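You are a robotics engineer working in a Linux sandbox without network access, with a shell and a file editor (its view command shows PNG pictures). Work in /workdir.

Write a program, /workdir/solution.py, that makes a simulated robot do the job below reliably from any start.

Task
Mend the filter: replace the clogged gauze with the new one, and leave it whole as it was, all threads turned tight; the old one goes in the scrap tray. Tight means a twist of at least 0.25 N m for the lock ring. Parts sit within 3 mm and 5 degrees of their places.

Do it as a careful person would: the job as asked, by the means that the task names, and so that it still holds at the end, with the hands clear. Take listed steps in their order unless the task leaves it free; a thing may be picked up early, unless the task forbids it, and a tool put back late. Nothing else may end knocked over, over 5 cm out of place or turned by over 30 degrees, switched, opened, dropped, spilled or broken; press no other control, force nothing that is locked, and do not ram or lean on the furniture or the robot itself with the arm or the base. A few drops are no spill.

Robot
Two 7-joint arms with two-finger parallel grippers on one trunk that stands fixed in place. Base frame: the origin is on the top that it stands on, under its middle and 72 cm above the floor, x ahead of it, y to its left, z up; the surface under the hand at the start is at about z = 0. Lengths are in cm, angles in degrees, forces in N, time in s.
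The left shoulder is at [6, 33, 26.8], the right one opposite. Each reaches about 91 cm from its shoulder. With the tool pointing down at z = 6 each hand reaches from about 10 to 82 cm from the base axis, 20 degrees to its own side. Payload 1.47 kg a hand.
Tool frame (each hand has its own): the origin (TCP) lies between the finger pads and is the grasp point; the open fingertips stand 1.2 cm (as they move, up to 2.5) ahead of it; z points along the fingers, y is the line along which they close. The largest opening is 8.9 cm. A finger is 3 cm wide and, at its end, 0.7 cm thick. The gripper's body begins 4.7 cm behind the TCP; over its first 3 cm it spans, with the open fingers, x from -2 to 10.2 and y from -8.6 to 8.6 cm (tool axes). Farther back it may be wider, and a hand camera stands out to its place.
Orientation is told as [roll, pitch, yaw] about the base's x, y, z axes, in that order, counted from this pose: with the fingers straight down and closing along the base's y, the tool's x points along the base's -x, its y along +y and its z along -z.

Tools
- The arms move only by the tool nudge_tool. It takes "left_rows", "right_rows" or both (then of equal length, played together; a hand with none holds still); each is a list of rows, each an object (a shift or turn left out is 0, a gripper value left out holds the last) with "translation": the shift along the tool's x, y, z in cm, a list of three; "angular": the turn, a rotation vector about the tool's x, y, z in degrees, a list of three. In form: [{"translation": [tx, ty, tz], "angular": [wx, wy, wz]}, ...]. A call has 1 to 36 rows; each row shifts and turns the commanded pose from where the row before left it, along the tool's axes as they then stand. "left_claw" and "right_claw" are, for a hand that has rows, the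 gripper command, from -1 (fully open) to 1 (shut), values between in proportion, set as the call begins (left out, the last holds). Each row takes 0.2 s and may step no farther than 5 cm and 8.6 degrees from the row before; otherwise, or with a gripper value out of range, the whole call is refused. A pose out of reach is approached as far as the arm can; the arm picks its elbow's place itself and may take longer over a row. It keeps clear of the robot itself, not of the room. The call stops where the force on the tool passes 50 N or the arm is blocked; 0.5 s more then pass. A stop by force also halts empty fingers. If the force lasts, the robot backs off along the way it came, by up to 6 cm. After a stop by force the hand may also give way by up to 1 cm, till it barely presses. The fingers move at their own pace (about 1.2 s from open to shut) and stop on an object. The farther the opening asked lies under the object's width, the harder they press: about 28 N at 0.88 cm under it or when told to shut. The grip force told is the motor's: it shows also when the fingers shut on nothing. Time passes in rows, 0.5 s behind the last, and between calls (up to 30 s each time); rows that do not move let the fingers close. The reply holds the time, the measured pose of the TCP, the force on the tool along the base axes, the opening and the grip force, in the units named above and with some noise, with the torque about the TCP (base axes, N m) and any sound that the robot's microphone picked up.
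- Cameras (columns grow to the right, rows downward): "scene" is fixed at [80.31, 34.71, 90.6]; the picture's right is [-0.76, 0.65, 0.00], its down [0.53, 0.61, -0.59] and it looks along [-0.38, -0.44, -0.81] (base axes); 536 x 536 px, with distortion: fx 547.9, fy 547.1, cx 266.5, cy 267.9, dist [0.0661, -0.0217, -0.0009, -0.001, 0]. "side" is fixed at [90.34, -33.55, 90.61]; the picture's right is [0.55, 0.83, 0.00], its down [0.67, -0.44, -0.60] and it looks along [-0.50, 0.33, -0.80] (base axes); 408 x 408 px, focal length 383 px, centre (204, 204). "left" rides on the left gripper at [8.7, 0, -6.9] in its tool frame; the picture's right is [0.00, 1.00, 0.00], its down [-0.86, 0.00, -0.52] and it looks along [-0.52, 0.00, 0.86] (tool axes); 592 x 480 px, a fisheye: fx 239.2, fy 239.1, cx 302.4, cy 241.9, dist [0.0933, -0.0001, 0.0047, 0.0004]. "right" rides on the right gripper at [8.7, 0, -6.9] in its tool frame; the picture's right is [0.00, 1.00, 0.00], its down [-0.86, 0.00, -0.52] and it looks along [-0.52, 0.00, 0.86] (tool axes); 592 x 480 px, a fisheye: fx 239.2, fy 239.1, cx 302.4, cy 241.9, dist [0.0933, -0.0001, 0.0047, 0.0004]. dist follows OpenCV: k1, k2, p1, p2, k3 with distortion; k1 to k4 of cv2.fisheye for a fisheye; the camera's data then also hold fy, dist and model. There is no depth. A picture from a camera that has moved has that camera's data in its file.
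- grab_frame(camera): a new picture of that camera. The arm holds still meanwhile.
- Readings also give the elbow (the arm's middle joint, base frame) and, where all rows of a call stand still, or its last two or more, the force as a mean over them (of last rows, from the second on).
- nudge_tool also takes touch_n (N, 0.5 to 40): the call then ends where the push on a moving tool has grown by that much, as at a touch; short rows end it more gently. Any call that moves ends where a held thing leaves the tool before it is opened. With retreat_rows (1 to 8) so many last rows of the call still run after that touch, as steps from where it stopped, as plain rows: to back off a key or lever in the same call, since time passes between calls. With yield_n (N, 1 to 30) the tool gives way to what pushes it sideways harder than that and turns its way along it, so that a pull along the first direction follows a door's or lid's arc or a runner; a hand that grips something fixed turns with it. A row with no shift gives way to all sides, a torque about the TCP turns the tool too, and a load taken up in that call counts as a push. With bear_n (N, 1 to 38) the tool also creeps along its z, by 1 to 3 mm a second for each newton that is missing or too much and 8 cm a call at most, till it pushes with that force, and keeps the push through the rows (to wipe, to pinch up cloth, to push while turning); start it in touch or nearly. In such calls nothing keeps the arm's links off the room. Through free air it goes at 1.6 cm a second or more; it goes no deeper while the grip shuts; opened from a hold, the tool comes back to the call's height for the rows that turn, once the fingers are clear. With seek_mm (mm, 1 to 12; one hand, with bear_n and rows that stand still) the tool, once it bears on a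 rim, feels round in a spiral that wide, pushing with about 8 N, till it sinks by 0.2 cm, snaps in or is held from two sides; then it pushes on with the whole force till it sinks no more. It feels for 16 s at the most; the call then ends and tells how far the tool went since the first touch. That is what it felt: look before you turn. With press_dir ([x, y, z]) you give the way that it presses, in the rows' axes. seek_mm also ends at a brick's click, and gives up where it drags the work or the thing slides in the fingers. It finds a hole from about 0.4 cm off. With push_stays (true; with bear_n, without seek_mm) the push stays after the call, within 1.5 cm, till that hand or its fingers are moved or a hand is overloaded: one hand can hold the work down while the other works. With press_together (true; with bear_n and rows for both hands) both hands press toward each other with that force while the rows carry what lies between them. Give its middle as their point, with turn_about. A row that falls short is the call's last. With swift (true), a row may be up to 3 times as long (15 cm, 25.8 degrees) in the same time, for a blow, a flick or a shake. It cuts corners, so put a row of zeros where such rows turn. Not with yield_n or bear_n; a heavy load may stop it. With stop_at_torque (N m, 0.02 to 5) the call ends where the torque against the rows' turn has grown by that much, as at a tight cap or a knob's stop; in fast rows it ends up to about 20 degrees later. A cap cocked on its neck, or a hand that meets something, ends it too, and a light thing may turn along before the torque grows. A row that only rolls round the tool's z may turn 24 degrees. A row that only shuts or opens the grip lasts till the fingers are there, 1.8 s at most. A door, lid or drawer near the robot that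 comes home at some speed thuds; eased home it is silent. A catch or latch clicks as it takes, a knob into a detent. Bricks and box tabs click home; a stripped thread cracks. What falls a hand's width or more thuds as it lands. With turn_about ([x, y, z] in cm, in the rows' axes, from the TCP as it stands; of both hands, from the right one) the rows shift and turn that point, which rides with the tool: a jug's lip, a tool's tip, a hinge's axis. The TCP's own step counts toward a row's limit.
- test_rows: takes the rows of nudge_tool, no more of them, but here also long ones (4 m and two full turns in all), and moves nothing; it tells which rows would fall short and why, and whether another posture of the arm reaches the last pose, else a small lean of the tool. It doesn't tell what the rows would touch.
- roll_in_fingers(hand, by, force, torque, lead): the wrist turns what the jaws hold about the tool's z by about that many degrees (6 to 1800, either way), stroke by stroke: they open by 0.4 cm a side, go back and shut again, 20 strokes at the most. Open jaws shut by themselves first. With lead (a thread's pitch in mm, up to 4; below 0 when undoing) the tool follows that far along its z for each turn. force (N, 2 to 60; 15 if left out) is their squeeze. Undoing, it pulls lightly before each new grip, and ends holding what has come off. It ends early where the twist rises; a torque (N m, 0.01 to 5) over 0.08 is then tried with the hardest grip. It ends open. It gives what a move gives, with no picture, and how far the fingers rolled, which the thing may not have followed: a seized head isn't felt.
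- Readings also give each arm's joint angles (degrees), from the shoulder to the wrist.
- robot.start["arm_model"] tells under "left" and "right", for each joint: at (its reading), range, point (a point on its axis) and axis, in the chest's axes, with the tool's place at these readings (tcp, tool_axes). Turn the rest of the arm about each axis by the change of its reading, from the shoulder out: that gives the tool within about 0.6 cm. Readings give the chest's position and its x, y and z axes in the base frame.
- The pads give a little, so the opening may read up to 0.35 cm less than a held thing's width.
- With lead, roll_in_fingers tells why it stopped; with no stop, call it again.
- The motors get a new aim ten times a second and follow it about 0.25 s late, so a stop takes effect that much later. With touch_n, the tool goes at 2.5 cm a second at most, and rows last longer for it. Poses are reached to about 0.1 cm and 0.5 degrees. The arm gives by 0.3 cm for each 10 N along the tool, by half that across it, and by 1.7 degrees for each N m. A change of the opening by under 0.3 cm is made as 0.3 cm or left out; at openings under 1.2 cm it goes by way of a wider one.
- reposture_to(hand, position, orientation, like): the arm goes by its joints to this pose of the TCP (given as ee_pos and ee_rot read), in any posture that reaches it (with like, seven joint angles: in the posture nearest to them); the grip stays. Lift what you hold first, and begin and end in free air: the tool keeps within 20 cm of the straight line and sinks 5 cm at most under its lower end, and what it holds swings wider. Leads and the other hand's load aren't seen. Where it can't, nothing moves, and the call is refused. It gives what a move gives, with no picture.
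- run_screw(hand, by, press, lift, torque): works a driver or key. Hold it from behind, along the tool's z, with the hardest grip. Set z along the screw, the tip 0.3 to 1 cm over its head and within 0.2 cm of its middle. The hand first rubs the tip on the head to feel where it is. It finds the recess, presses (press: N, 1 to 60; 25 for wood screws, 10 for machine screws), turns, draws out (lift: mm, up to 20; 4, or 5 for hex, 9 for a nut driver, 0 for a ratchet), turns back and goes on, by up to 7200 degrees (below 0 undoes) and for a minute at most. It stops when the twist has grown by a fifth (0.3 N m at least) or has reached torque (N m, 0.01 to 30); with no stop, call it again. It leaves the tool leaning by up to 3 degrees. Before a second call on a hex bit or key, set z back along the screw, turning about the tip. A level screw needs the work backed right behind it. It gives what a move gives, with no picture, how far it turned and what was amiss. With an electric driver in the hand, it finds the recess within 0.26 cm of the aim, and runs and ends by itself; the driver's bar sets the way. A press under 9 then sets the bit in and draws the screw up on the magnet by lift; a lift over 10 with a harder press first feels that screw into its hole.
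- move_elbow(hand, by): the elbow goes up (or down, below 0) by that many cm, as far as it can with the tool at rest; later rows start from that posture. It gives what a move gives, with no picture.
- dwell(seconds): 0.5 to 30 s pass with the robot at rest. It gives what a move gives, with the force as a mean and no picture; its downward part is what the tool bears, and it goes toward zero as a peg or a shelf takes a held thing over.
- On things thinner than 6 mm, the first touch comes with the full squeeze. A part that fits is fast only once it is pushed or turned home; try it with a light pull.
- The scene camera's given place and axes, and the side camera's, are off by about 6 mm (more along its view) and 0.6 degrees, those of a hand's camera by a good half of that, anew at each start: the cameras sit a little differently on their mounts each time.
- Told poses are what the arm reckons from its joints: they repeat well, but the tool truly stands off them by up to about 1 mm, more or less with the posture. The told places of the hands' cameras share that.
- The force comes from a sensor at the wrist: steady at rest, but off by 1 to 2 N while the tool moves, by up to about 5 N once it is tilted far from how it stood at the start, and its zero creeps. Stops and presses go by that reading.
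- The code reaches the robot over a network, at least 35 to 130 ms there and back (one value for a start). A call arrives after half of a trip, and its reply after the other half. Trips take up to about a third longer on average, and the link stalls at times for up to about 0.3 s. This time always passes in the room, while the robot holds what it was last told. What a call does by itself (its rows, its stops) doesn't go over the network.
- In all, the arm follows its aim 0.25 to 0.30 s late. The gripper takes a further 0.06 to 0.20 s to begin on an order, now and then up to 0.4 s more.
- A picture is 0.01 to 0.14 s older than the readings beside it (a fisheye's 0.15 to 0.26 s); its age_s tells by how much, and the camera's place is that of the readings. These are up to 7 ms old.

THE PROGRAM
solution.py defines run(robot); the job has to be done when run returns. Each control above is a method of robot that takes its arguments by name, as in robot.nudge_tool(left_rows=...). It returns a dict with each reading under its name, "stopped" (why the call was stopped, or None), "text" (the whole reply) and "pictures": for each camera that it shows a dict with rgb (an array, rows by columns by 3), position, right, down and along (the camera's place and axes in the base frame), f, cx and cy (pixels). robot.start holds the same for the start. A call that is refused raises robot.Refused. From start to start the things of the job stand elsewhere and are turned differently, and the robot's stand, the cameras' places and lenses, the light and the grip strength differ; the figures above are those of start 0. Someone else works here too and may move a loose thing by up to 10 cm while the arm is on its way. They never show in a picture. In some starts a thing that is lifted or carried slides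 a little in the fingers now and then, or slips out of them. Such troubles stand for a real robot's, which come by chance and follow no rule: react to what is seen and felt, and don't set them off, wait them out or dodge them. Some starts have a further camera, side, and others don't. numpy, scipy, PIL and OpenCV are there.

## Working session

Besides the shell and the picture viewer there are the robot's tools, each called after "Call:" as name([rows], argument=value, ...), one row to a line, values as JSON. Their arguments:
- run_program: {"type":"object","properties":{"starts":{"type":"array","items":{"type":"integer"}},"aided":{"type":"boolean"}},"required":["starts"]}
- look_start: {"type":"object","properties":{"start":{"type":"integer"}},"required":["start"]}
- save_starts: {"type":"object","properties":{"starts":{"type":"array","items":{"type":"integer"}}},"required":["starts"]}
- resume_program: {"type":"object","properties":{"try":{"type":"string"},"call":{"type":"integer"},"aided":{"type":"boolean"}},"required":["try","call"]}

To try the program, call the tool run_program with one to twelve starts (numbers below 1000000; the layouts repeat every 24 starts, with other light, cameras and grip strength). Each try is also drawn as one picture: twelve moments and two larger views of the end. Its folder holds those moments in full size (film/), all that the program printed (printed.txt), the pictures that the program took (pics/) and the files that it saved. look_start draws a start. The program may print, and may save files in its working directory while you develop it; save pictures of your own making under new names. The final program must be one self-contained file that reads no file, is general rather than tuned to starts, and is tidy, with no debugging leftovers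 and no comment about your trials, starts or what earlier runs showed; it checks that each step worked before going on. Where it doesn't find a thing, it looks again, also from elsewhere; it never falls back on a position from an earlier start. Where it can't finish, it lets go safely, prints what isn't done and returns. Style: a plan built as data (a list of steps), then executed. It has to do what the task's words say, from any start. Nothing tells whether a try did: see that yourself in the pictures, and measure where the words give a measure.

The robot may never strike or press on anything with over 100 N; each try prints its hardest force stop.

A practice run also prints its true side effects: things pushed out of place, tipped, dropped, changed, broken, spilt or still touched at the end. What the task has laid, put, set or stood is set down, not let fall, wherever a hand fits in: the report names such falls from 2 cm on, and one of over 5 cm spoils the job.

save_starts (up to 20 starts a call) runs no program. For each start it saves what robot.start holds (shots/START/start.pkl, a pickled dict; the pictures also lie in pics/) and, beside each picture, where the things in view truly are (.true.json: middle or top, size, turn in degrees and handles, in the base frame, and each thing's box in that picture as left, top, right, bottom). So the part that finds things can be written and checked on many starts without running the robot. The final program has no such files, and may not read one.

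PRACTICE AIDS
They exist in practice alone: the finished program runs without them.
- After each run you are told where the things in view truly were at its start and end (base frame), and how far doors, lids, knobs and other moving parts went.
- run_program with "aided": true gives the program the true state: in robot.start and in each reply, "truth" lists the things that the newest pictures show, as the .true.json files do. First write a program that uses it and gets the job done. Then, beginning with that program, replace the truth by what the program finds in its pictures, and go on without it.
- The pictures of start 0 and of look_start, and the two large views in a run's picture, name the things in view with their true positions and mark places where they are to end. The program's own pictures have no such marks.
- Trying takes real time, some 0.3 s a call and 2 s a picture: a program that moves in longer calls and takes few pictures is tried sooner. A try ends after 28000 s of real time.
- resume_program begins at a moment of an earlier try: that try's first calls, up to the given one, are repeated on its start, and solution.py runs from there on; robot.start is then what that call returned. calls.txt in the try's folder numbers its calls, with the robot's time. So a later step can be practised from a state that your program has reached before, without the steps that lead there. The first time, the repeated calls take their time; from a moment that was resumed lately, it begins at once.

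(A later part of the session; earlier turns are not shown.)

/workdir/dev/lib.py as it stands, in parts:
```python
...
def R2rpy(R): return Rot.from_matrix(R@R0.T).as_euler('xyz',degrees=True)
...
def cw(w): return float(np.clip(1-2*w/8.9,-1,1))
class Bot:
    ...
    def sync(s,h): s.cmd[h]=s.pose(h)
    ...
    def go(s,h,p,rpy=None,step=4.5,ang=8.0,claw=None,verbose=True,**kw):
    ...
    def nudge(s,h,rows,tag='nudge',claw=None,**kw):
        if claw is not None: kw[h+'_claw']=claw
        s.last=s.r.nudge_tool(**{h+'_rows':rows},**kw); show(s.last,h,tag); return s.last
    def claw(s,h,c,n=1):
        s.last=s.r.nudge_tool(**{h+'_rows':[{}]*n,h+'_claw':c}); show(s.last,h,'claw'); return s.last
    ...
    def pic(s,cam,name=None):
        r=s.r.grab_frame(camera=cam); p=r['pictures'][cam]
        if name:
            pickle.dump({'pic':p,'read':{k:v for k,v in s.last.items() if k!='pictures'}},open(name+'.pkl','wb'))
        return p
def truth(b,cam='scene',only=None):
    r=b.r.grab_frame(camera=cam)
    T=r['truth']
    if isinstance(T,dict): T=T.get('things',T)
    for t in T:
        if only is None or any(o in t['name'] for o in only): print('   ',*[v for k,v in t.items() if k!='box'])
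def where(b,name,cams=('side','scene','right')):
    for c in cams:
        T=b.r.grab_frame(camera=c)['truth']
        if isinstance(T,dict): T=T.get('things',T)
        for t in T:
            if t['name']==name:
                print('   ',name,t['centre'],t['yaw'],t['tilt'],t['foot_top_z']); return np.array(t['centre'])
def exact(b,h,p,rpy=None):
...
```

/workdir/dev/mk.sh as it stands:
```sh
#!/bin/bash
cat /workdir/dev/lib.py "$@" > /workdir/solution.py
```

```bash
cd /workdir; tail -5 runs/013_start0/calls.txt; cat > dev/e11.py <<'E'
def run(robot):
    b=Bot(robot); h='right'
    b.go(h,[48.9,-30.1,19],claw=cw(6.5)); exact(b,h,[48.9,-30.1,6.6]); b.claw(h,cw(3.7)); b.claw(h,cw(3.7),2)
    b.go(h,[48.9,-30.1,23]); exact(b,h,[41,-15,22.5]); b.pic(h); where(b,'filter canister'); where(b,'lock ring')
    for dx in (0.45,0.3,0.2,0):
        b.go(h,[41,-15,21],step=0.3,verbose=False); exact(b,h,[41+dx,-15,21]); b.go(h,[41+dx,-15,19.5],touch_n=2,step=0.15)
        if not b.last['stopped']: b.go(h,[41+dx,-15,13.5],touch_n=2,step=0.2)
        truth(b,'scene',['canis','ring','baffle','gauze'])
    b.claw(h,cw(5.5)); b.claw(h,cw(5.5),1); truth(b,h,['canis','ring','baffle','gauze']); b.pic(h)
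E
dev/mk.sh dev/e11.py
```

```text
311 381.3 s nudge_tool
312 382.1 s nudge_tool
313 382.2 s grab_frame
314 382.4 s grab_frame
315 382.5 s grab_frame
```

Call:
resume_program(try="runs/013_start0", call=312, aided=true)

```text
start 0: the program ran to its end; ended at 466 s after 53 calls; force stops 0; side effects: none; picture: runs/014_start0/film.png
truly, at the start (base frame, cm): gauze middle [50.5, -20.4, 2.9], turned -143.0 degrees; filter canister middle [41.0, -15.0, 11.3], turned 90.0 degrees; magnet rod middle [41.0, -15.0, 13.9], turned 90.0 degrees; lock ring middle [41.0, -15.0, 7.3], turned 90.0 degrees; scrap top [45.6, 16.0, 0.4], turned 111.0 degrees; magnet stand middle [37.0, -39.0, 1.5], turned 90.0 degrees; leaflet middle [20.0, 4.4, 13.3], turned 100.0 degrees; scrap tray middle [45.6, 16.0, 1.3], turned 111.0 degrees
truly, at the end (base frame, cm): gauze middle [40.9, -15.0, 9.9], turned 172.0 degrees; flow baffle middle [40.9, -15.0, 13.0], turned 90.0 degrees; filter canister middle [41.0, -15.0, 11.3], turned -152.0 degrees; magnet rod middle [37.1, -39.0, 3.6], turned 60.0 degrees; lock ring middle [41.0, -15.0, 7.9], turned -113.0 degrees; clogged gauze middle [45.8, 16.0, 3.3], turned 21.0 degrees; scrap top [45.6, 16.0, 0.4], turned 111.0 degrees; magnet stand middle [37.0, -39.0, 1.5], turned 90.0 degrees; leaflet middle [20.0, 4.4, 13.3], turned 100.0 degrees; scrap tray middle [45.6, 16.0, 1.3], turned 111.0 degrees
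 gauze [45.8, 16.0, 3.3] [2.9, 2.9, 5.8] 21.0 0 [0.4, 6.2]
exact2 t 438.5 r [41.19, -14.98, 20.95] [-0.1, 0.1, -60.1] F [-0.7, 0.7, -0.2] T [-0.12, -0.11, 0.01] w 4.32 g 16.4 q [9, -14, 17, 134, 5, 59, -97] 
go t 441.2 r [41.22, -14.95, 19.47] [-0.1, 0.1, -60.1] F [-0.7, 0.2, -0.5] T [-0.05, -0.12, 0.01] w 4.32 g 16.6 q [9, -12, 18, 135, 4, 57, -96] 
go t 446.1 r [41.2, -14.98, 15.56] [-0.1, 0.0, -60.1] F [-0.7, 0.5, 0.8] T [-0.1, -0.13, 0.01] w 4.32 g 16.4 q [9, -9, 18, 139, 4, 50, -96] stopped in row 22 (right hand): the force on the tool changed by as much as was asked; the commanded pose now 
    gauze [41.0, -15.0, 9.9] [2.9, 2.9, 5.8] 172.0 0 [7.0, 12.8]
    flow baffle [41.1, -15.0, 13.0] [3.2, 3.2, 1.8] 89.0 0 [12.1, 13.9]
    filter canister [41.2, -15.0, 12.9] [5.0, 5.0, 7.8] -151.0 0 [9.0, 16.8]
    lock ring [41.3, -15.0, 8.9] [5.9, 5.9, 2.3] -113.0 0 [7.8, 10.1]
    clogged gauze [45.8, 16.0, 3.3] [2.9, 2.9, 5.8] 21.0 0 [0.4, 6.2]
exact2 t 456.3 r [40.95, -14.99, 20.97] [-0.1, 0.1, -60.1] F [-0.8, 0.7, -0.3] T [-0.13, -0.12, 0.0] w 4.32 g 16.6 q [9, -14, 17, 134, 5, 60, -97] 
go t 458.9 r [40.97, -14.98, 19.51] [-0.1, 0.1, -60.1] F [-0.6, 0.4, -0.4] T [-0.09, -0.1, 0.01] w 4.32 g 16.5 q [9, -13, 17, 136, 4, 57, -96] 
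go t 463.8 r [40.99, -14.98, 15.55] [-0.1, 0.0, -60.1] F [-0.8, 0.5, 0.5] T [-0.09, -0.16, 0.01] w 4.32 g 16.7 q [10, -9, 18, 139, 4, 50, -96] stopped in row 21 (right hand): the force on the tool changed by as much as was asked; the commanded pose now 
    gauze [41.0, -15.0, 9.9] [2.9, 2.9, 5.8] 172.0 0 [7.0, 12.8]
    flow baffle [40.9, -14.9, 13.0] [3.2, 3.2, 1.8] 89.0 0 [12.1, 13.9]
    filter canister [41.0, -14.9, 12.9] [5.0, 5.0, 7.8] -151.0 0 [9.0, 16.8]
    lock ring [41.1, -15.0, 8.9] [5.9, 5.9, 2.3] -113.0 0 [7.8, 10.1]
    clogged gauze [45.8, 16.0, 3.3] [2.9, 2.9, 5.8] 21.0 0 [0.4, 6.2]
claw t 465.2 r [40.99, -14.98, 15.54] [-0.1, 0.0, -60.1] F [-0.6, 0.6, 0.6] T [-0.1, -0.11, 0.01] w 5.45 g 0.2 q [10, -9, 18, 139, 4, 50, -96] 
claw t 466.0 r [40.99, -14.98, 15.54] [-0.1, 0.0, -60.1] F [-0.7, 0.6, 0.4] T [-0.11, -0.12, 0.01] w 5.45 g 0.1 q [10, -9, 18, 139, 4, 50, -96] 
    gauze [40.9, -15.0, 9.9] [2.9, 2.9, 5.8] 172.0 0 [7.0, 12.8]
    flow baffle [40.9, -15.0, 13.0] [3.2, 3.2, 1.8] 90.0 0 [12.1, 13.9]
    filter canister [41.0, -15.0, 11.3] [5.0, 5.0, 7.8] -152.0 0 [7.4, 15.2]
    lock ring [41.0, -15.0, 7.9] [5.9, 5.9, 2.3] -113.0 0 [6.8, 9.1]
    clogged gauze [45.8, 16.0, 3.3] [2.9, 2.9, 5.8] 21.0 0 [0.4, 6.2]
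```

```bash
cd /workdir; cut -c1-170 runs/014_start0/printed.txt | grep -v "^claw\|clogged" | sed 's/T \[[^]]*\]//; s/q \[[^]]*\]//' | head -20; tail -5 runs/014_start0/calls.txt
```

```text
go t 383.7 r [48.93, -29.99, 18.96] [-0.1, 0.1, -60.1] F [-0.6, 0.5, 0.1]  w 6.43 g 0.0  
exact2 t 390.5 r [48.92, -30.01, 6.6] [-0.1, 0.1, -60.1] F [-0.8, 0.3, 0.4]  w 6.43 g 0.0  
go t 394.9 r [48.85, -30.07, 22.97] [-0.1, 0.1, -60.1] F [-0.5, 0.7, -0.6]  w 4.32 g 17.0  
exact1 t 398.7 r [41.01, -14.97, 22.5] [-0.1, 0.1, -60.1] F [-0.6, 0.5, -0.7]  w 4.32 g 16.5  
    filter canister [41.1, -15.0, 19.8] -151.0 0 [15.9, 23.7]
    lock ring [41.1, -15.0, 15.9] -113.0 0 [14.7, 17.0]
exact2 t 406.4 r [41.44, -14.95, 21.05] [-0.1, 0.1, -60.1] F [-0.7, 0.4, -0.6]  w 4.32 g 17.0  
go t 409.0 r [41.42, -14.98, 19.57] [-0.1, 0.1, -60.1] F [-0.5, 0.6, 0.0]  w 4.32 g 16.7  
go t 414.0 r [41.48, -14.99, 15.58] [-0.1, 0.0, -60.1] F [-0.9, 0.7, 0.6]  w 4.32 g 16.2  stopped in row 22 (right han
    gauze [41.2, -15.0, 10.0] [2.9, 2.9, 5.8] 172.0 3 [7.0, 12.9]
    flow baffle [41.4, -15.0, 13.0] [3.2, 3.2, 1.8] 89.0 3 [12.1, 14.0]
    filter canister [41.5, -15.0, 12.9] [5.0, 5.0, 7.8] -151.0 0 [9.0, 16.8]
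    lock ring [41.6, -15.0, 8.9] [5.9, 5.9, 2.3] -113.0 0 [7.8, 10.1]
exact1 t 421.7 r [41.33, -15.0, 20.98] [-0.1, 0.1, -60.1] F [-0.6, 0.8, -0.9]  w 4.32 g 16.6  
go t 424.4 r [41.37, -14.98, 19.45] [-0.1, 0.1, -60.1] F [-0.6, 0.4, -0.4]  w 4.32 g 16.9  
go t 428.6 r [41.41, -14.99, 16.27] [-0.1, 0.1, -60.1] F [-0.8, 0.5, 0.7]  w 4.32 g 16.7  stopped in row 18 (right hand
    gauze [41.0, -15.0, 9.9] [2.9, 2.9, 5.8] 172.0 0 [7.0, 12.8]
    flow baffle [41.3, -14.9, 13.7] [3.2, 3.2, 1.8] 88.0 0 [12.8, 14.6]
    filter canister [41.4, -15.0, 13.6] [5.0, 5.0, 7.8] -151.0 0 [9.7, 17.5]
    lock ring [41.5, -15.0, 9.6] [5.9, 5.9, 2.3] -113.0 0 [8.5, 10.8]
361 463.9 s grab_frame
362 465.2 s nudge_tool
363 466.0 s nudge_tool
364 466.1 s grab_frame
365 466.3 s grab_frame
```

```bash
cd /workdir; cat > dev/e12.py <<'E'
def run(robot):
    b=Bot(robot); h='right'
    T=lambda: truth(b,'scene',['canis','ring','baffle'])
    for dx,dy in ((0,0),(-0.1,0),(0,-0.1),(-0.1,-0.1),(0.1,0),(0,0.1),(-0.15,0.1)):
        print('offset',dx,dy)
        b.go(h,[41+dx,-15+dy,15.85],step=0.1,verbose=False); b.go(h,[41+dx,-15+dy,13.5],touch_n=3,step=0.1); T()
    b.go(h,[41,-15,15.85],step=0.1,verbose=False); b.go(h,[41,-15,13.5],touch_n=8,step=0.1); T()
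E
dev/mk.sh dev/e12.py
```

```text
(no output)
```

Call:
resume_program(try="runs/014_start0", call=360, aided=true)

```text
start 0: the program ran to its end; ended at 516 s after 24 calls; force stops 0; side effects: sf bowl is still touched; picture: runs/015_start0/film.png
truly, at the start (base frame, cm): gauze middle [50.5, -20.4, 2.9], turned -143.0 degrees; filter canister middle [41.0, -15.0, 11.3], turned 90.0 degrees; magnet rod middle [41.0, -15.0, 13.9], turned 90.0 degrees; lock ring middle [41.0, -15.0, 7.3], turned 90.0 degrees; scrap top [45.6, 16.0, 0.4], turned 111.0 degrees; magnet stand middle [37.0, -39.0, 1.5], turned 90.0 degrees; leaflet middle [20.0, 4.4, 13.3], turned 100.0 degrees; scrap tray middle [45.6, 16.0, 1.3], turned 111.0 degrees
truly, at the end (base frame, cm): gauze middle [40.9, -15.0, 9.9], turned 171.0 degrees; flow baffle middle [41.0, -15.0, 13.0], turned 86.0 degrees; filter canister middle [41.1, -15.0, 11.3], turned -151.0 degrees; magnet rod middle [37.1, -39.0, 3.6], turned 60.0 degrees; lock ring middle [41.0, -15.0, 7.9], turned -110.0 degrees; clogged gauze middle [45.8, 16.0, 3.3], turned 21.0 degrees; scrap top [45.6, 16.0, 0.4], turned 111.0 degrees; magnet stand middle [37.0, -39.0, 1.5], turned 90.0 degrees; leaflet middle [20.0, 4.4, 13.3], turned 100.0 degrees; scrap tray middle [45.6, 16.0, 1.3], turned 111.0 degrees
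 0 [9.0, 16.8]
    lock ring [41.1, -15.1, 8.9] [5.9, 5.9, 2.3] -113.0 0 [7.7, 10.1]
offset -0.1 -0.1
go t 479.8 r [40.87, -15.06, 14.09] [-0.1, 0.0, -60.1] F [-0.6, 0.5, 1.0] T [-0.09, -0.12, 0.0] w 4.32 g 16.9 q [10, -8, 18, 141, 3, 47, -95] stopped in row 20 (right hand): the force on the tool changed by as much as was asked; the commanded pose now 
    flow baffle [40.9, -15.0, 13.0] [3.2, 3.2, 1.8] 86.0 0 [12.1, 13.9]
    filter canister [40.9, -15.1, 11.3] [5.0, 5.0, 7.8] -151.0 0 [7.4, 15.2]
    lock ring [41.0, -15.0, 7.9] [5.9, 5.9, 2.3] -112.0 0 [6.8, 9.1]
offset 0.1 0
go t 489.0 r [40.99, -15.0, 14.09] [-0.1, 0.0, -60.1] F [-0.9, 0.1, 1.0] T [-0.07, -0.11, 0.0] w 4.32 g 17.1 q [10, -8, 17, 140, 3, 47, -95] stopped in row 21 (right hand): the force on the tool changed by as much as was asked; the commanded pose now 
    flow baffle [40.9, -15.0, 13.0] [3.2, 3.2, 1.8] 86.0 0 [12.1, 13.9]
    filter canister [41.1, -15.0, 11.3] [5.0, 5.0, 7.8] -150.0 0 [7.4, 15.2]
    lock ring [41.0, -15.0, 7.9] [5.9, 5.9, 2.3] -112.0 0 [6.8, 9.1]
offset 0 0.1
go t 498.2 r [41.01, -15.03, 14.15] [-0.1, 0.1, -60.1] F [-0.6, 0.5, 1.2] T [-0.1, -0.09, 0.01] w 4.32 g 16.5 q [10, -8, 17, 140, 3, 47, -95] stopped in row 21 (right hand): the force on the tool changed by as much as was asked; the commanded pose now 
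    flow baffle [41.0, -15.0, 13.0] [3.2, 3.2, 1.8] 87.0 0 [12.1, 13.9]
    filter canister [41.1, -15.0, 11.3] [5.0, 5.0, 7.8] -151.0 0 [7.4, 15.2]
    lock ring [41.0, -15.0, 7.9] [5.9, 5.9, 2.3] -106.0 0 [6.8, 9.1]
offset -0.15 0.1
go t 506.7 r [40.92, -14.89, 14.23] [-0.1, 0.1, -60.1] F [-0.8, 0.2, 1.0] T [-0.06, -0.15, 0.0] w 4.32 g 17.6 q [10, -8, 17, 140, 3, 47, -95] stopped in row 18 (right hand): the force on the tool changed by as much as was asked; the commanded pose now 
    flow baffle [41.0, -15.0, 13.0] [3.2, 3.2, 1.8] 86.0 0 [12.1, 13.9]
    filter canister [41.0, -14.9, 11.3] [5.0, 5.0, 7.8] -151.0 1 [7.4, 15.3]
    lock ring [41.0, -15.0, 7.9] [5.9, 5.9, 2.3] -107.0 0 [6.8, 9.1]
go t 515.8 r [41.03, -15.03, 14.22] [-0.1, 0.0, -60.1] F [-0.9, 0.5, 0.8] T [-0.11, -0.09, 0.01] w 4.32 g 16.5 q [10, -8, 17, 140, 3, 47, -95] stopped in row 21 (right hand): the force on the tool changed by as much as was asked; the commanded pose now 
    flow baffle [41.0, -15.0, 13.0] [3.2, 3.2, 1.8] 86.0 0 [12.1, 13.9]
    filter canister [41.1, -15.0, 11.3] [5.0, 5.0, 7.8] -151.0 0 [7.4, 15.2]
    lock ring [41.0, -15.0, 7.9] [5.9, 5.9, 2.3] -110.0 0 [6.8, 9.1]
```

```bash
cd /workdir; cut -c1-170 runs/015_start0/printed.txt | grep -v "^claw\|clogged" | sed 's/T \[[^]]*\]//; s/q \[[^]]*\]//' | head -26
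```

```text
offset 0 0
go t 466.9 r [41.02, -14.96, 15.56] [-0.1, 0.0, -60.1] F [-0.6, 0.5, 0.7]  w 4.32 g 16.6  stopped in row 6 (right han
    flow baffle [40.9, -14.9, 13.0] [3.2, 3.2, 1.8] 89.0 0 [12.1, 13.9]
    filter canister [41.1, -14.9, 12.9] [5.0, 5.0, 7.8] -151.0 0 [9.0, 16.8]
    lock ring [41.1, -15.0, 8.9] [5.9, 5.9, 2.3] -113.0 0 [7.8, 10.1]
offset -0.1 0
go t 470.3 r [40.92, -15.04, 15.58] [0.0, 0.0, -60.1] F [0.2, 0.4, 1.0]  w 4.32 g 16.3  stopped in row 6 (right hand)
    flow baffle [40.8, -15.0, 13.0] [3.2, 3.2, 1.8] 89.0 0 [12.1, 13.9]
    filter canister [41.0, -15.0, 12.9] [5.0, 5.0, 7.8] -151.0 0 [9.0, 16.8]
    lock ring [41.0, -15.0, 8.9] [5.9, 5.9, 2.3] -113.0 0 [7.8, 10.1]
offset 0 -0.1
go t 473.5 r [40.98, -15.1, 15.56] [-0.1, 0.1, -60.1] F [-0.8, 0.5, 0.8]  w 4.32 g 16.3  stopped in row 6 (right hand)
    flow baffle [40.9, -15.0, 13.0] [3.2, 3.2, 1.8] 87.0 0 [12.1, 13.9]
    filter canister [41.0, -15.1, 12.9] [5.0, 5.0, 7.8] -151.0 0 [9.0, 16.8]
    lock ring [41.1, -15.1, 8.9] [5.9, 5.9, 2.3] -113.0 0 [7.7, 10.1]
offset -0.1 -0.1
go t 479.8 r [40.87, -15.06, 14.09] [-0.1, 0.0, -60.1] F [-0.6, 0.5, 1.0]  w 4.32 g 16.9  stopped in row 20 (right han
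    flow baffle [40.9, -15.0, 13.0] [3.2, 3.2, 1.8] 86.0 0 [12.1, 13.9]
    filter canister [40.9, -15.1, 11.3] [5.0, 5.0, 7.8] -151.0 0 [7.4, 15.2]
    lock ring [41.0, -15.0, 7.9] [5.9, 5.9, 2.3] -112.0 0 [6.8, 9.1]
offset 0.1 0
go t 489.0 r [40.99, -15.0, 14.09] [-0.1, 0.0, -60.1] F [-0.9, 0.1, 1.0]  w 4.32 g 17.1  stopped in row 21 (right hand
    flow baffle [40.9, -15.0, 13.0] [3.2, 3.2, 1.8] 86.0 0 [12.1, 13.9]
    filter canister [41.1, -15.0, 11.3] [5.0, 5.0, 7.8] -150.0 0 [7.4, 15.2]
    lock ring [41.0, -15.0, 7.9] [5.9, 5.9, 2.3] -112.0 0 [6.8, 9.1]
offset 0 0.1
```

```bash
cd /workdir; tail -2 runs/015_start0/calls.txt; cat > dev/e13.py <<'E'
def run(robot):
    b=Bot(robot); h='right'
    T=lambda: truth(b,h,['lock'])
    b.claw(h,cw(5.0)); b.claw(h,cw(5.0)); 
    b.go(h,[41,-15,12.2],[0,0,0]); 
    for k in range(4):
        exact(b,h,[41,-15,12.0],[0,0,0])
        b.go(h,[41,-15,10],touch_n=3,step=0.2)
        for j in range(3):
            r=b.nudge(h,[{'angular':[0,0,10]}]*10,'turn',bear_n=6,stop_at_torque=0.12,push_stays=True); T()
            if r['stopped']: break
        b.sync(h)
        if r['stopped'] and k>=2: break
        y=R2rpy(b.cmd[h][1])[2]%360-360
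        b.go(h,[41,-15,12.0],[0,0,y],verbose=False)
        b.nudge(h,[{'angular':[0,0,y/15]}]*15,'back'); b.sync(h)
E
dev/mk.sh dev/e13.py
```

```text
383 515.8 s nudge_tool
384 515.9 s grab_frame
```

Call:
resume_program(try="runs/015_start0", call=383, aided=true)

```text
start 0: the program ran to its end; ended at 589 s after 48 calls; force stops 0; side effects: none; picture: runs/016_start0/film.png
truly, at the start (base frame, cm): gauze middle [50.5, -20.4, 2.9], turned -143.0 degrees; filter canister middle [41.0, -15.0, 11.3], turned 90.0 degrees; magnet rod middle [41.0, -15.0, 13.9], turned 90.0 degrees; lock ring middle [41.0, -15.0, 7.3], turned 90.0 degrees; scrap top [45.6, 16.0, 0.4], turned 111.0 degrees; magnet stand middle [37.0, -39.0, 1.5], turned 90.0 degrees; leaflet middle [20.0, 4.4, 13.3], turned 100.0 degrees; scrap tray middle [45.6, 16.0, 1.3], turned 111.0 degrees
truly, at the end (base frame, cm): gauze middle [40.9, -15.0, 9.9], turned 171.0 degrees; filter canister middle [41.1, -15.0, 11.3], turned -151.0 degrees; magnet rod middle [37.1, -39.0, 3.6], turned 60.0 degrees; lock ring middle [41.0, -15.0, 7.3], turned -119.0 degrees; clogged gauze middle [45.8, 16.0, 3.3], turned 21.0 degrees; scrap top [45.6, 16.0, 0.4], turned 111.0 degrees; magnet stand middle [37.0, -39.0, 1.5], turned 90.0 degrees; leaflet middle [20.0, 4.4, 13.3], turned 100.0 degrees; scrap tray middle [45.6, 16.0, 1.3], turned 111.0 degrees
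 -15.0, 7.6] [5.9, 5.9, 2.3] 26.0 0 [6.5, 8.8]
back t 555.1 r [41.03, -15.06, 11.75] [-0.4, -0.2, 0.4] F [-0.7, 0.0, 0.2] T [-0.02, -0.12, 0.01] w 4.96 g 0.1 q [22, -5, 5, 142, 0, 43, -153] 
exact0 t 557.1 r [40.96, -14.96, 12.0] [-0.1, 0.2, -0.3] F [-0.6, 0.4, 0.2] T [-0.08, -0.1, 0.0] w 4.96 g 0.2 q [22, -5, 5, 142, 1, 43, -153] 
go t 559.2 r [41.01, -14.94, 11.04] [-0.1, 0.2, -0.3] F [-0.7, 0.5, 1.3] T [-0.09, -0.12, 0.02] w 4.96 g 0.0 q [22, -4, 5, 142, 0, 42, -153] stopped in row 7 (right hand): the force on the tool changed by as much as was asked; the commanded pose now l
turn t 561.8 r [41.03, -14.9, 10.94] [0.0, 0.1, -100.3] F [-0.7, -0.3, 4.5] T [-0.16, 0.05, 0.05] w 4.96 g 0.4 q [18, -4, 9, 142, 1, 41, -53] 
    lock ring [41.0, -15.0, 7.6] [5.9, 5.9, 2.3] -69.0 0 [6.4, 8.7]
turn t 564.5 r [41.1, -14.97, 10.9] [0.0, 0.2, 159.7] F [-0.5, -1.3, 4.8] T [-0.27, 0.0, 0.05] w 5.0 g 1.5 q [15, -4, 12, 142, 1, 41, 47] 
    lock ring [41.0, -15.0, 7.5] [5.9, 5.9, 2.3] -165.0 0 [6.4, 8.7]
turn t 567.3 r [41.05, -14.96, 10.85] [0.1, 0.1, 59.6] F [-1.0, -1.1, 5.2] T [-0.1, -0.08, 0.01] w 4.96 g 0.8 q [12, -3, 16, 142, 1, 41, 146] 
    lock ring [41.0, -15.0, 7.5] [5.9, 5.9, 2.3] 100.0 0 [6.3, 8.6]
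back t 571.9 r [40.96, -14.99, 11.75] [0.1, -0.1, 0.4] F [-0.5, 0.7, 1.0] T [-0.13, -0.09, 0.0] w 4.96 g 0.2 q [24, -5, 3, 142, 0, 42, -153] 
exact2 t 577.6 r [41.05, -15.04, 11.94] [0.1, -0.1, -0.4] F [-0.8, 0.3, 0.6] T [-0.06, -0.13, 0.02] w 4.96 g 0.1 q [24, -5, 3, 142, 0, 43, -153] 
go t 579.6 r [41.04, -15.0, 10.88] [0.1, -0.1, -0.4] F [-0.4, 0.4, 0.9] T [-0.05, -0.07, 0.01] w 4.96 g 0.1 q [24, -3, 3, 143, 0, 41, -153] stopped in row 7 (right hand): the force on the tool changed by as much as was asked; the commanded pose now l
turn t 583.1 r [41.07, -15.05, 10.8] [-0.2, -0.1, -100.3] F [-1.7, -2.9, 7.2] T [-0.07, 0.06, 0.05] w 5.0 g 0.8 q [21, -3, 6, 142, 1, 41, -53] 
    lock ring [41.0, -15.0, 7.4] [5.9, 5.9, 2.3] 8.0 0 [6.2, 8.6]
turn t 586.6 r [41.03, -15.05, 10.74] [0.1, -0.1, 159.6] F [-3.1, -0.8, 5.8] T [-0.11, -0.08, 0.06] w 5.0 g 1.4 q [17, -3, 10, 142, 1, 41, 47] 
    lock ring [41.0, -15.0, 7.3] [5.9, 5.9, 2.3] -88.0 0 [6.2, 8.5]
turn t 588.9 r [41.09, -14.97, 10.71] [0.1, 0.0, 119.8] F [-0.3, -0.2, 1.0] T [-0.03, -0.09, 0.01] w 4.96 g 0.0 q [16, -3, 11, 142, 1, 41, 87] stopped in row 5 (right hand): the torque grew by the amount asked; the commanded pose is now the measured one
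    lock ring [41.0, -15.0, 7.3] [5.9, 5.9, 2.3] -119.0 0 [6.2, 8.5]
```

```bash
cd /workdir; cut -c1-250 runs/016_start0/printed.txt | grep -v "^claw\|clogged" | sed 's/q \[[^]]*\]//' | head -22
```

```text
go t 519.9 r [40.98, -15.05, 12.17] [-0.1, 0.2, -0.2] F [-0.5, 0.4, 0.6] T [-0.08, -0.1, 0.02] w 4.96 g 0.0  
exact0 t 521.9 r [40.98, -15.04, 11.98] [-0.1, 0.2, -0.4] F [-0.7, 0.7, 0.6] T [-0.12, -0.12, 0.01] w 4.96 g 0.0  
go t 523.6 r [41.03, -15.02, 11.35] [-0.1, 0.2, -0.4] F [-1.2, 0.2, 1.8] T [-0.07, -0.14, 0.02] w 4.96 g 0.1  stopped in row 6 (right hand): the force on the tool changed by as much as was asked; the commanded pose now
turn t 526.2 r [41.05, -15.0, 11.28] [-0.2, 0.0, -99.9] F [-1.3, 0.4, 4.8] T [-0.1, -0.07, 0.03] w 4.96 g 0.0  
    lock ring [41.0, -15.0, 7.9] [5.9, 5.9, 2.3] 156.0 0 [6.7, 9.0]
turn t 529.4 r [41.09, -14.97, 11.23] [0.2, 0.2, 159.7] F [-1.8, -1.1, 6.6] T [-0.16, -0.04, 0.05] w 5.0 g 1.6  
    lock ring [41.0, -15.0, 7.8] [5.9, 5.9, 2.3] 61.0 0 [6.7, 9.0]
turn t 532.1 r [41.03, -14.98, 11.19] [0.2, 0.2, 60.1] F [-2.4, -0.2, 5.3] T [-0.12, -0.05, 0.04] w 4.96 g 0.8  
    lock ring [41.0, -15.0, 7.8] [5.9, 5.9, 2.3] -36.0 0 [6.6, 8.9]
back t 536.7 r [40.94, -15.01, 11.77] [0.2, 0.0, 0.0] F [-0.7, 0.2, 0.0] T [-0.04, -0.13, 0.0] w 4.96 g 0.1  
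exact0 t 538.7 r [41.04, -15.02, 12.01] [-0.1, -0.3, -0.3] F [-0.7, 0.9, 0.1] T [-0.15, -0.13, -0.01] w 4.96 g 0.1  
go t 540.5 r [41.05, -15.01, 11.16] [-0.1, -0.3, -0.3] F [-0.8, 0.6, 1.3] T [-0.12, -0.09, 0.02] w 4.96 g 0.1  stopped in row 6 (right hand): the force on the tool changed by as much as was asked; the commanded pose now
turn t 544.6 r [41.02, -15.05, 11.1] [-0.1, 0.0, -100.2] F [-2.6, -0.3, 5.7] T [-0.12, 0.02, -0.01] w 5.0 g 0.8  
    lock ring [41.0, -15.0, 7.7] [5.9, 5.9, 2.3] -134.0 0 [6.6, 8.9]
turn t 547.4 r [41.05, -15.01, 11.05] [-0.1, 0.3, 159.6] F [-2.6, -0.4, 5.6] T [-0.26, 0.02, -0.01] w 5.0 g 1.9  
    lock ring [41.0, -15.0, 7.7] [5.9, 5.9, 2.3] 127.0 0 [6.5, 8.8]
turn t 550.5 r [41.0, -15.02, 11.02] [0.0, -0.3, 59.7] F [-2.1, -0.4, 5.7] T [-0.08, 0.07, 0.04] w 5.0 g 0.8  
    lock ring [41.0, -15.0, 7.6] [5.9, 5.9, 2.3] 26.0 0 [6.5, 8.8]
back t 555.1 r [41.03, -15.06, 11.75] [-0.4, -0.2, 0.4] F [-0.7, 0.0, 0.2] T [-0.02, -0.12, 0.01] w 4.96 g 0.1  
exact0 t 557.1 r [40.96, -14.96, 12.0] [-0.1, 0.2, -0.3] F [-0.6, 0.4, 0.2] T [-0.08, -0.1, 0.0] w 4.96 g 0.2  
go t 559.2 r [41.01, -14.94, 11.04] [-0.1, 0.2, -0.3] F [-0.7, 0.5, 1.3] T [-0.09, -0.12, 0.02] w 4.96 g 0.0  stopped in row 7 (right hand): the force on the tool changed by as much as was asked; the commanded pose now 
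turn t 561.8 r [41.03, -14.9, 10.94] [0.0, 0.1, -100.3] F [-0.7, -0.3, 4.5] T [-0.16, 0.05, 0.05] w 4.96 g 0.4  
```

```bash
cd /workdir; tail -2 runs/016_start0/calls.txt; cat > dev/e14.py <<'E'
def run(robot):
    b=Bot(robot); h='right'
    T=lambda: truth(b,h,['lock'])
    b.go(h,[41,-15,11.8],[0,0,120]); b.go(h,[41,-15,11.8],[0,0,-120]); 
    exact(b,h,[41,-15,11.4],[0,0,-120])
    b.go(h,[41,-15,10],touch_n=3,step=0.2)
    b.nudge(h,[{}]*8,'bear',bear_n=25,push_stays=True)
    for j in range(14):
        r=b.nudge(h,[{'angular':[0,0,1]}]*3+[{}]*2,'turn',bear_n=25,push_stays=True); T()
E
dev/mk.sh dev/e14.py
```

```text
430 588.9 s nudge_tool
431 589.0 s grab_frame
```

Call:
resume_program(try="runs/016_start0", call=430, aided=true)

```text
start 0: the program ran to its end; ended at 627 s after 34 calls; force stops 0; side effects: sf bowl is still touched; sf ring is still touched; picture: runs/017_start0/film.png
truly, at the start (base frame, cm): gauze middle [50.5, -20.4, 2.9], turned -143.0 degrees; filter canister middle [41.0, -15.0, 11.3], turned 90.0 degrees; magnet rod middle [41.0, -15.0, 13.9], turned 90.0 degrees; lock ring middle [41.0, -15.0, 7.3], turned 90.0 degrees; scrap top [45.6, 16.0, 0.4], turned 111.0 degrees; magnet stand middle [37.0, -39.0, 1.5], turned 90.0 degrees; leaflet middle [20.0, 4.4, 13.3], turned 100.0 degrees; scrap tray middle [45.6, 16.0, 1.3], turned 111.0 degrees
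truly, at the end (base frame, cm): filter canister middle [41.1, -15.0, 11.3], turned -151.0 degrees; magnet rod middle [37.1, -39.0, 3.6], turned 60.0 degrees; lock ring middle [41.0, -15.0, 7.3], turned -122.0 degrees; clogged gauze middle [45.8, 16.0, 3.3], turned 21.0 degrees; scrap top [45.6, 16.0, 0.4], turned 111.0 degrees; magnet stand middle [37.0, -39.0, 1.5], turned 90.0 degrees; leaflet middle [20.0, 4.4, 13.3], turned 100.0 degrees; scrap tray middle [45.6, 16.0, 1.3], turned 111.0 degrees
g [41.0, -15.0, 7.3] [5.9, 5.9, 2.3] -120.0 0 [6.2, 8.5]
turn t 608.0 r [41.27, -14.82, 10.76] [-0.1, 0.0, -128.6] F [-10.3, -4.9, 26.7] T [-0.45, 0.07, 0.0] w 4.76 g 7.8 q [21, -3, 7, 142, 1, 41, -25] 
    lock ring [41.0, -15.0, 7.3] [5.9, 5.9, 2.3] -121.0 0 [6.2, 8.5]
turn t 610.6 r [41.27, -14.74, 10.75] [0.0, -0.2, -131.1] F [-0.5, 0.6, 0.2] T [-0.1, -0.09, 0.01] w 5.04 g 0.1 q [21, -3, 7, 142, 0, 41, -22] stopped in row 5 (right hand): the held thing left the tool; the commanded pose is now the measured one
    lock ring [41.0, -15.0, 7.3] [5.9, 5.9, 2.3] -121.0 0 [6.2, 8.5]
turn t 612.9 r [41.4, -14.7, 10.75] [-0.1, 0.0, -133.8] F [-9.2, -5.8, 26.3] T [-0.21, 0.37, 0.19] w 4.72 g 5.8 q [20, -2, 7, 142, 1, 41, -19] 
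    lock ring [41.0, -15.0, 7.3] [5.9, 5.9, 2.3] -121.0 0 [6.2, 8.5]
turn t 614.6 r [41.5, -14.67, 10.77] [0.0, 0.0, -136.4] F [-7.2, -3.7, 24.8] T [-0.31, 0.27, 0.38] w 4.72 g 5.7 q [20, -2, 7, 141, 0, 41, -17] 
    lock ring [41.0, -15.0, 7.3] [5.9, 5.9, 2.3] -121.0 0 [6.2, 8.5]
turn t 616.4 r [41.54, -14.62, 10.77] [0.3, 0.1, -139.6] F [-5.8, -2.9, 24.0] T [-0.26, 0.19, 0.31] w 4.72 g 5.6 q [20, -2, 7, 142, 0, 41, -13] 
    lock ring [41.0, -15.0, 7.3] [5.9, 5.9, 2.3] -121.0 0 [6.2, 8.5]
turn t 618.1 r [41.61, -14.56, 10.76] [0.3, 0.2, -142.5] F [-5.4, -3.8, 25.6] T [-0.37, 0.17, 0.35] w 4.72 g 6.0 q [20, -2, 7, 141, 0, 40, -10] 
    lock ring [41.0, -15.0, 7.3] [5.9, 5.9, 2.3] -121.0 0 [6.2, 8.5]
turn t 619.9 r [41.73, -14.55, 10.75] [0.2, 0.3, -145.5] F [-3.6, -3.7, 26.2] T [-0.36, 0.09, 0.34] w 4.76 g 6.4 q [20, -2, 7, 141, 0, 40, -7] 
    lock ring [41.0, -15.0, 7.3] [5.9, 5.9, 2.3] -121.0 0 [6.2, 8.5]
turn t 621.7 r [41.84, -14.58, 10.76] [0.2, 0.2, -148.3] F [-1.6, -2.2, 25.4] T [-0.41, 0.19, 0.43] w 4.76 g 6.9 q [20, -2, 7, 141, 0, 41, -4] 
    lock ring [41.0, -15.0, 7.3] [5.9, 5.9, 2.3] -121.0 0 [6.2, 8.5]
turn t 623.4 r [41.9, -14.54, 10.8] [0.3, 0.4, -151.4] F [-0.3, -2.6, 24.6] T [-0.49, 0.12, 0.53] w 4.76 g 7.5 q [20, -2, 7, 141, 0, 40, -1] 
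    lock ring [41.0, -15.0, 7.3] [5.9, 5.9, 2.3] -122.0 0 [6.2, 8.5]
turn t 625.2 r [41.9, -14.49, 10.8] [0.7, 0.8, -154.5] F [1.0, -2.0, 25.6] T [-0.49, 0.11, 0.42] w 4.76 g 7.0 q [20, -2, 7, 141, -1, 40, 2] 
    lock ring [41.0, -15.0, 7.3] [5.9, 5.9, 2.3] -122.0 0 [6.2, 8.5]
turn t 627.0 r [42.02, -14.54, 10.76] [0.5, 0.7, -157.5] F [0.6, -2.2, 25.5] T [-0.61, 0.04, 0.35] w 4.72 g 5.8 q [20, -2, 7, 141, 0, 40, 5] 
    lock ring [41.0, -15.0, 7.3] [5.9, 5.9, 2.3] -122.0 0 [6.2, 8.5]
```

```bash
cd /workdir; cut -c1-200 runs/017_start0/printed.txt | grep -v "^claw\|clogged" | sed 's/q \[[^]]*\]//' | head -16
```

```text
go t 589.7 r [40.95, -14.97, 11.76] [0.1, 0.0, 119.9] F [-0.3, 0.5, 0.5] T [-0.09, -0.06, 0.01] w 4.96 g 0.0  
go t 593.5 r [41.0, -15.0, 11.79] [0.1, -0.1, -119.9] F [-0.4, 0.8, 0.7] T [-0.14, -0.07, 0.01] w 4.96 g 0.2  
exact0 t 595.5 r [41.02, -14.97, 11.37] [0.1, 0.0, -119.9] F [-0.2, 0.8, 0.3] T [-0.14, -0.04, 0.01] w 4.96 g 0.2  
go t 597.2 r [41.01, -14.99, 10.74] [0.0, -0.1, -119.8] F [-0.7, 0.6, 1.2] T [-0.11, -0.06, 0.02] w 4.96 g 0.4  stopped in row 6 (right hand): the force on the tool chang
bear t 600.0 r [41.07, -14.92, 10.55] [-0.2, 0.2, -119.5] F [-7.6, -5.2, 23.4] T [-0.05, 0.47, 0.22] w 5.64 g 10.1  
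turn t 601.2 r [41.2, -14.91, 10.7] [-0.4, -0.1, -120.8] F [0.2, -0.8, 1.2] T [-0.16, -0.16, 0.0] w 5.2 g 1.3  stopped in row 4 (right hand): the held thing left the tool
    lock ring [41.0, -15.0, 7.3] [5.9, 5.9, 2.3] -120.0 0 [6.2, 8.5]
turn t 603.9 r [41.24, -14.83, 10.7] [-0.5, -0.1, -123.6] F [-10.6, -5.0, 27.3] T [-0.07, 0.46, 0.24] w 4.88 g 7.3  
    lock ring [41.0, -15.0, 7.3] [5.9, 5.9, 2.3] -120.0 0 [6.2, 8.5]
turn t 605.4 r [41.13, -14.85, 10.81] [-0.6, -0.3, -125.5] F [-2.1, 0.9, 3.1] T [-0.15, -0.13, -0.01] w 4.6 g 0.0  stopped in row 4 (right hand): the held thing left the 
    lock ring [41.0, -15.0, 7.3] [5.9, 5.9, 2.3] -120.0 0 [6.2, 8.5]
turn t 608.0 r [41.27, -14.82, 10.76] [-0.1, 0.0, -128.6] F [-10.3, -4.9, 26.7] T [-0.45, 0.07, 0.0] w 4.76 g 7.8  
    lock ring [41.0, -15.0, 7.3] [5.9, 5.9, 2.3] -121.0 0 [6.2, 8.5]
turn t 610.6 r [41.27, -14.74, 10.75] [0.0, -0.2, -131.1] F [-0.5, 0.6, 0.2] T [-0.1, -0.09, 0.01] w 5.04 g 0.1  stopped in row 5 (right hand): the held thing left the to
    lock ring [41.0, -15.0, 7.3] [5.9, 5.9, 2.3] -121.0 0 [6.2, 8.5]
turn t 612.9 r [41.4, -14.7, 10.75] [-0.1, 0.0, -133.8] F [-9.2, -5.8, 26.3] T [-0.21, 0.37, 0.19] w 4.72 g 5.8  
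```

```bash
cd /workdir; cat > dev/e15.py <<'E'
def side(az,th=45,xc=0.3,zc=1.0,h=7.6,back=0,F=(41,-15)):
    u=np.array([np.cos(np.radians(az)),np.sin(np.radians(az)),0]); up=np.array([0,0,1.]); t=np.radians(th)
    z=-u*np.sin(t)-up*np.cos(t); x=-u*np.cos(t)+up*np.sin(t); R=np.column_stack([x,np.cross(z,x),z])
    return np.array([F[0],F[1],h])-x*xc-z*zc+u*back,R
def run(robot):
    b=Bot(robot); h='right'
    T=lambda: truth(b,h,['lock'])
    b.go(h,[41,-15,19],[0,0,120],claw=cw(7.5)); b.go(h,[41,-15,19],[0,0,-120]); b.go(h,[41,-15,19],[0,0,-40]); b.go(h,[41,-15,19],[0,0,-70])
    az=-70
    p,R=side(az,back=3); b.go(h,p+[0,0,9],R2rpy(R)); b.pic(h); b.pic('side')
    b.go(h,p,R2rpy(R),touch_n=4); p,R=side(az,back=0.8); exact(b,h,p,R2rpy(R))
    p,R=side(az); b.go(h,p,R2rpy(R),touch_n=4,step=0.2); b.pic(h); b.pic('side'); b.pic('scene')
    b.claw(h,cw(5.5)); b.claw(h,cw(4.9),3); T()
    for j in range(1,16):
        p,R=side(az-j); b.go(h,p,R2rpy(R)); T()
        if b.last[h+'_torque'][2]>0.7: break
    print('undo')
    for k in range(1,16):
        p,R=side(az-j+k); b.go(h,p,R2rpy(R)); T()
E
dev/mk.sh dev/e15.py
```

```text
(no output)
```

Call:
resume_program(try="runs/016_start0", call=430, aided=true)

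```text
start 0: the program ran to its end; ended at 633 s after 54 calls; force stops 0; side effects: sf ring is still touched; picture: runs/018_start0/film.png
truly, at the start (base frame, cm): gauze middle [50.5, -20.4, 2.9], turned -143.0 degrees; filter canister middle [41.0, -15.0, 11.3], turned 90.0 degrees; magnet rod middle [41.0, -15.0, 13.9], turned 90.0 degrees; lock ring middle [41.0, -15.0, 7.3], turned 90.0 degrees; scrap top [45.6, 16.0, 0.4], turned 111.0 degrees; magnet stand middle [37.0, -39.0, 1.5], turned 90.0 degrees; leaflet middle [20.0, 4.4, 13.3], turned 100.0 degrees; scrap tray middle [45.6, 16.0, 1.3], turned 111.0 degrees
truly, at the end (base frame, cm): filter canister middle [41.1, -15.0, 11.3], turned -151.0 degrees; magnet rod middle [37.1, -39.0, 3.6], turned 60.0 degrees; lock ring middle [41.0, -15.0, 7.3], turned -105.0 degrees; clogged gauze middle [45.8, 16.0, 3.3], turned 21.0 degrees; scrap top [45.6, 16.0, 0.4], turned 111.0 degrees; magnet stand middle [37.0, -39.0, 1.5], turned 90.0 degrees; leaflet middle [20.0, 4.4, 13.3], turned 100.0 degrees; scrap tray middle [45.6, 16.0, 1.3], turned 111.0 degrees
 -0.71] w 5.92 g 27.3 q [29, 13, -25, 135, 55, 65, -146] 
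    lock ring [41.0, -15.0, 7.3] [5.9, 5.9, 2.3] -118.0 0 [6.2, 8.5]
go t 622.8 r [41.31, -15.92, 8.13] [-0.2, 45.2, -68.1] F [-1.3, 0.7, 0.9] T [-0.12, -0.02, -0.57] w 5.92 g 26.6 q [29, 13, -25, 135, 55, 65, -146] 
    lock ring [41.0, -15.0, 7.3] [5.9, 5.9, 2.3] -116.0 0 [6.2, 8.5]
go t 623.8 r [41.37, -15.89, 8.11] [-0.2, 45.2, -66.4] F [-1.9, 0.9, 0.8] T [-0.1, -0.09, -0.38] w 5.92 g 28.2 q [29, 14, -24, 134, 54, 66, -147] 
    lock ring [41.0, -15.0, 7.3] [5.9, 5.9, 2.3] -115.0 0 [6.2, 8.5]
go t 624.7 r [41.39, -15.88, 8.1] [-0.1, 45.2, -65.3] F [-0.3, 0.5, 0.7] T [-0.11, 0.09, -0.25] w 5.92 g 27.3 q [29, 14, -24, 133, 53, 67, -147] 
    lock ring [41.0, -15.0, 7.3] [5.9, 5.9, 2.3] -114.0 0 [6.2, 8.5]
go t 625.7 r [41.41, -15.87, 8.11] [-0.1, 45.2, -64.1] F [-0.2, 0.7, 0.7] T [-0.15, -0.06, -0.06] w 5.92 g 27.4 q [29, 15, -24, 132, 52, 68, -148] 
    lock ring [41.0, -15.0, 7.3] [5.9, 5.9, 2.3] -112.0 0 [6.2, 8.5]
go t 626.6 r [41.42, -15.89, 8.11] [-0.1, 45.2, -63.0] F [-0.3, 0.3, 0.3] T [-0.25, -0.21, -0.03] w 5.92 g 27.6 q [28, 15, -24, 132, 52, 68, -148] 
    lock ring [41.0, -15.0, 7.3] [5.9, 5.9, 2.3] -111.0 0 [6.2, 8.5]
go t 627.6 r [41.43, -15.88, 8.11] [0.0, 45.2, -62.0] F [0.1, 0.4, 0.4] T [-0.1, -0.07, -0.05] w 5.92 g 27.0 q [28, 16, -24, 131, 51, 69, -148] 
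    lock ring [41.0, -15.0, 7.3] [5.9, 5.9, 2.3] -111.0 0 [6.2, 8.5]
go t 628.5 r [41.45, -15.87, 8.11] [-0.1, 45.2, -61.1] F [0.0, 0.7, 0.6] T [-0.06, -0.03, -0.03] w 5.92 g 27.7 q [28, 16, -24, 130, 51, 69, -149] 
    lock ring [41.0, -15.0, 7.3] [5.9, 5.9, 2.3] -110.0 0 [6.2, 8.5]
go t 629.5 r [41.47, -15.87, 8.11] [-0.1, 45.2, -60.1] F [-0.3, 0.4, 0.4] T [-0.02, -0.05, -0.01] w 5.92 g 27.5 q [28, 16, -24, 130, 50, 70, -149] 
    lock ring [41.0, -15.0, 7.3] [5.9, 5.9, 2.3] -109.0 0 [6.2, 8.5]
go t 630.4 r [41.46, -15.86, 8.1] [-0.1, 45.2, -59.2] F [0.2, 0.1, 0.0] T [-0.03, -0.04, -0.02] w 5.92 g 26.9 q [28, 17, -24, 129, 50, 70, -149] 
    lock ring [41.0, -15.0, 7.3] [5.9, 5.9, 2.3] -108.0 0 [6.2, 8.5]
go t 631.4 r [41.48, -15.84, 8.1] [-0.1, 45.2, -58.0] F [0.0, 0.7, 0.6] T [-0.08, -0.03, 0.01] w 5.92 g 27.2 q [28, 17, -24, 128, 49, 71, -150] 
    lock ring [41.0, -15.0, 7.3] [5.9, 5.9, 2.3] -106.0 0 [6.2, 8.5]
go t 632.4 r [41.5, -15.84, 8.1] [-0.1, 45.2, -57.0] F [-0.3, 0.5, 0.8] T [-0.04, -0.09, -0.01] w 5.92 g 27.1 q [28, 18, -23, 128, 48, 72, -150] 
    lock ring [41.0, -15.0, 7.3] [5.9, 5.9, 2.3] -105.0 0 [6.2, 8.5]
```

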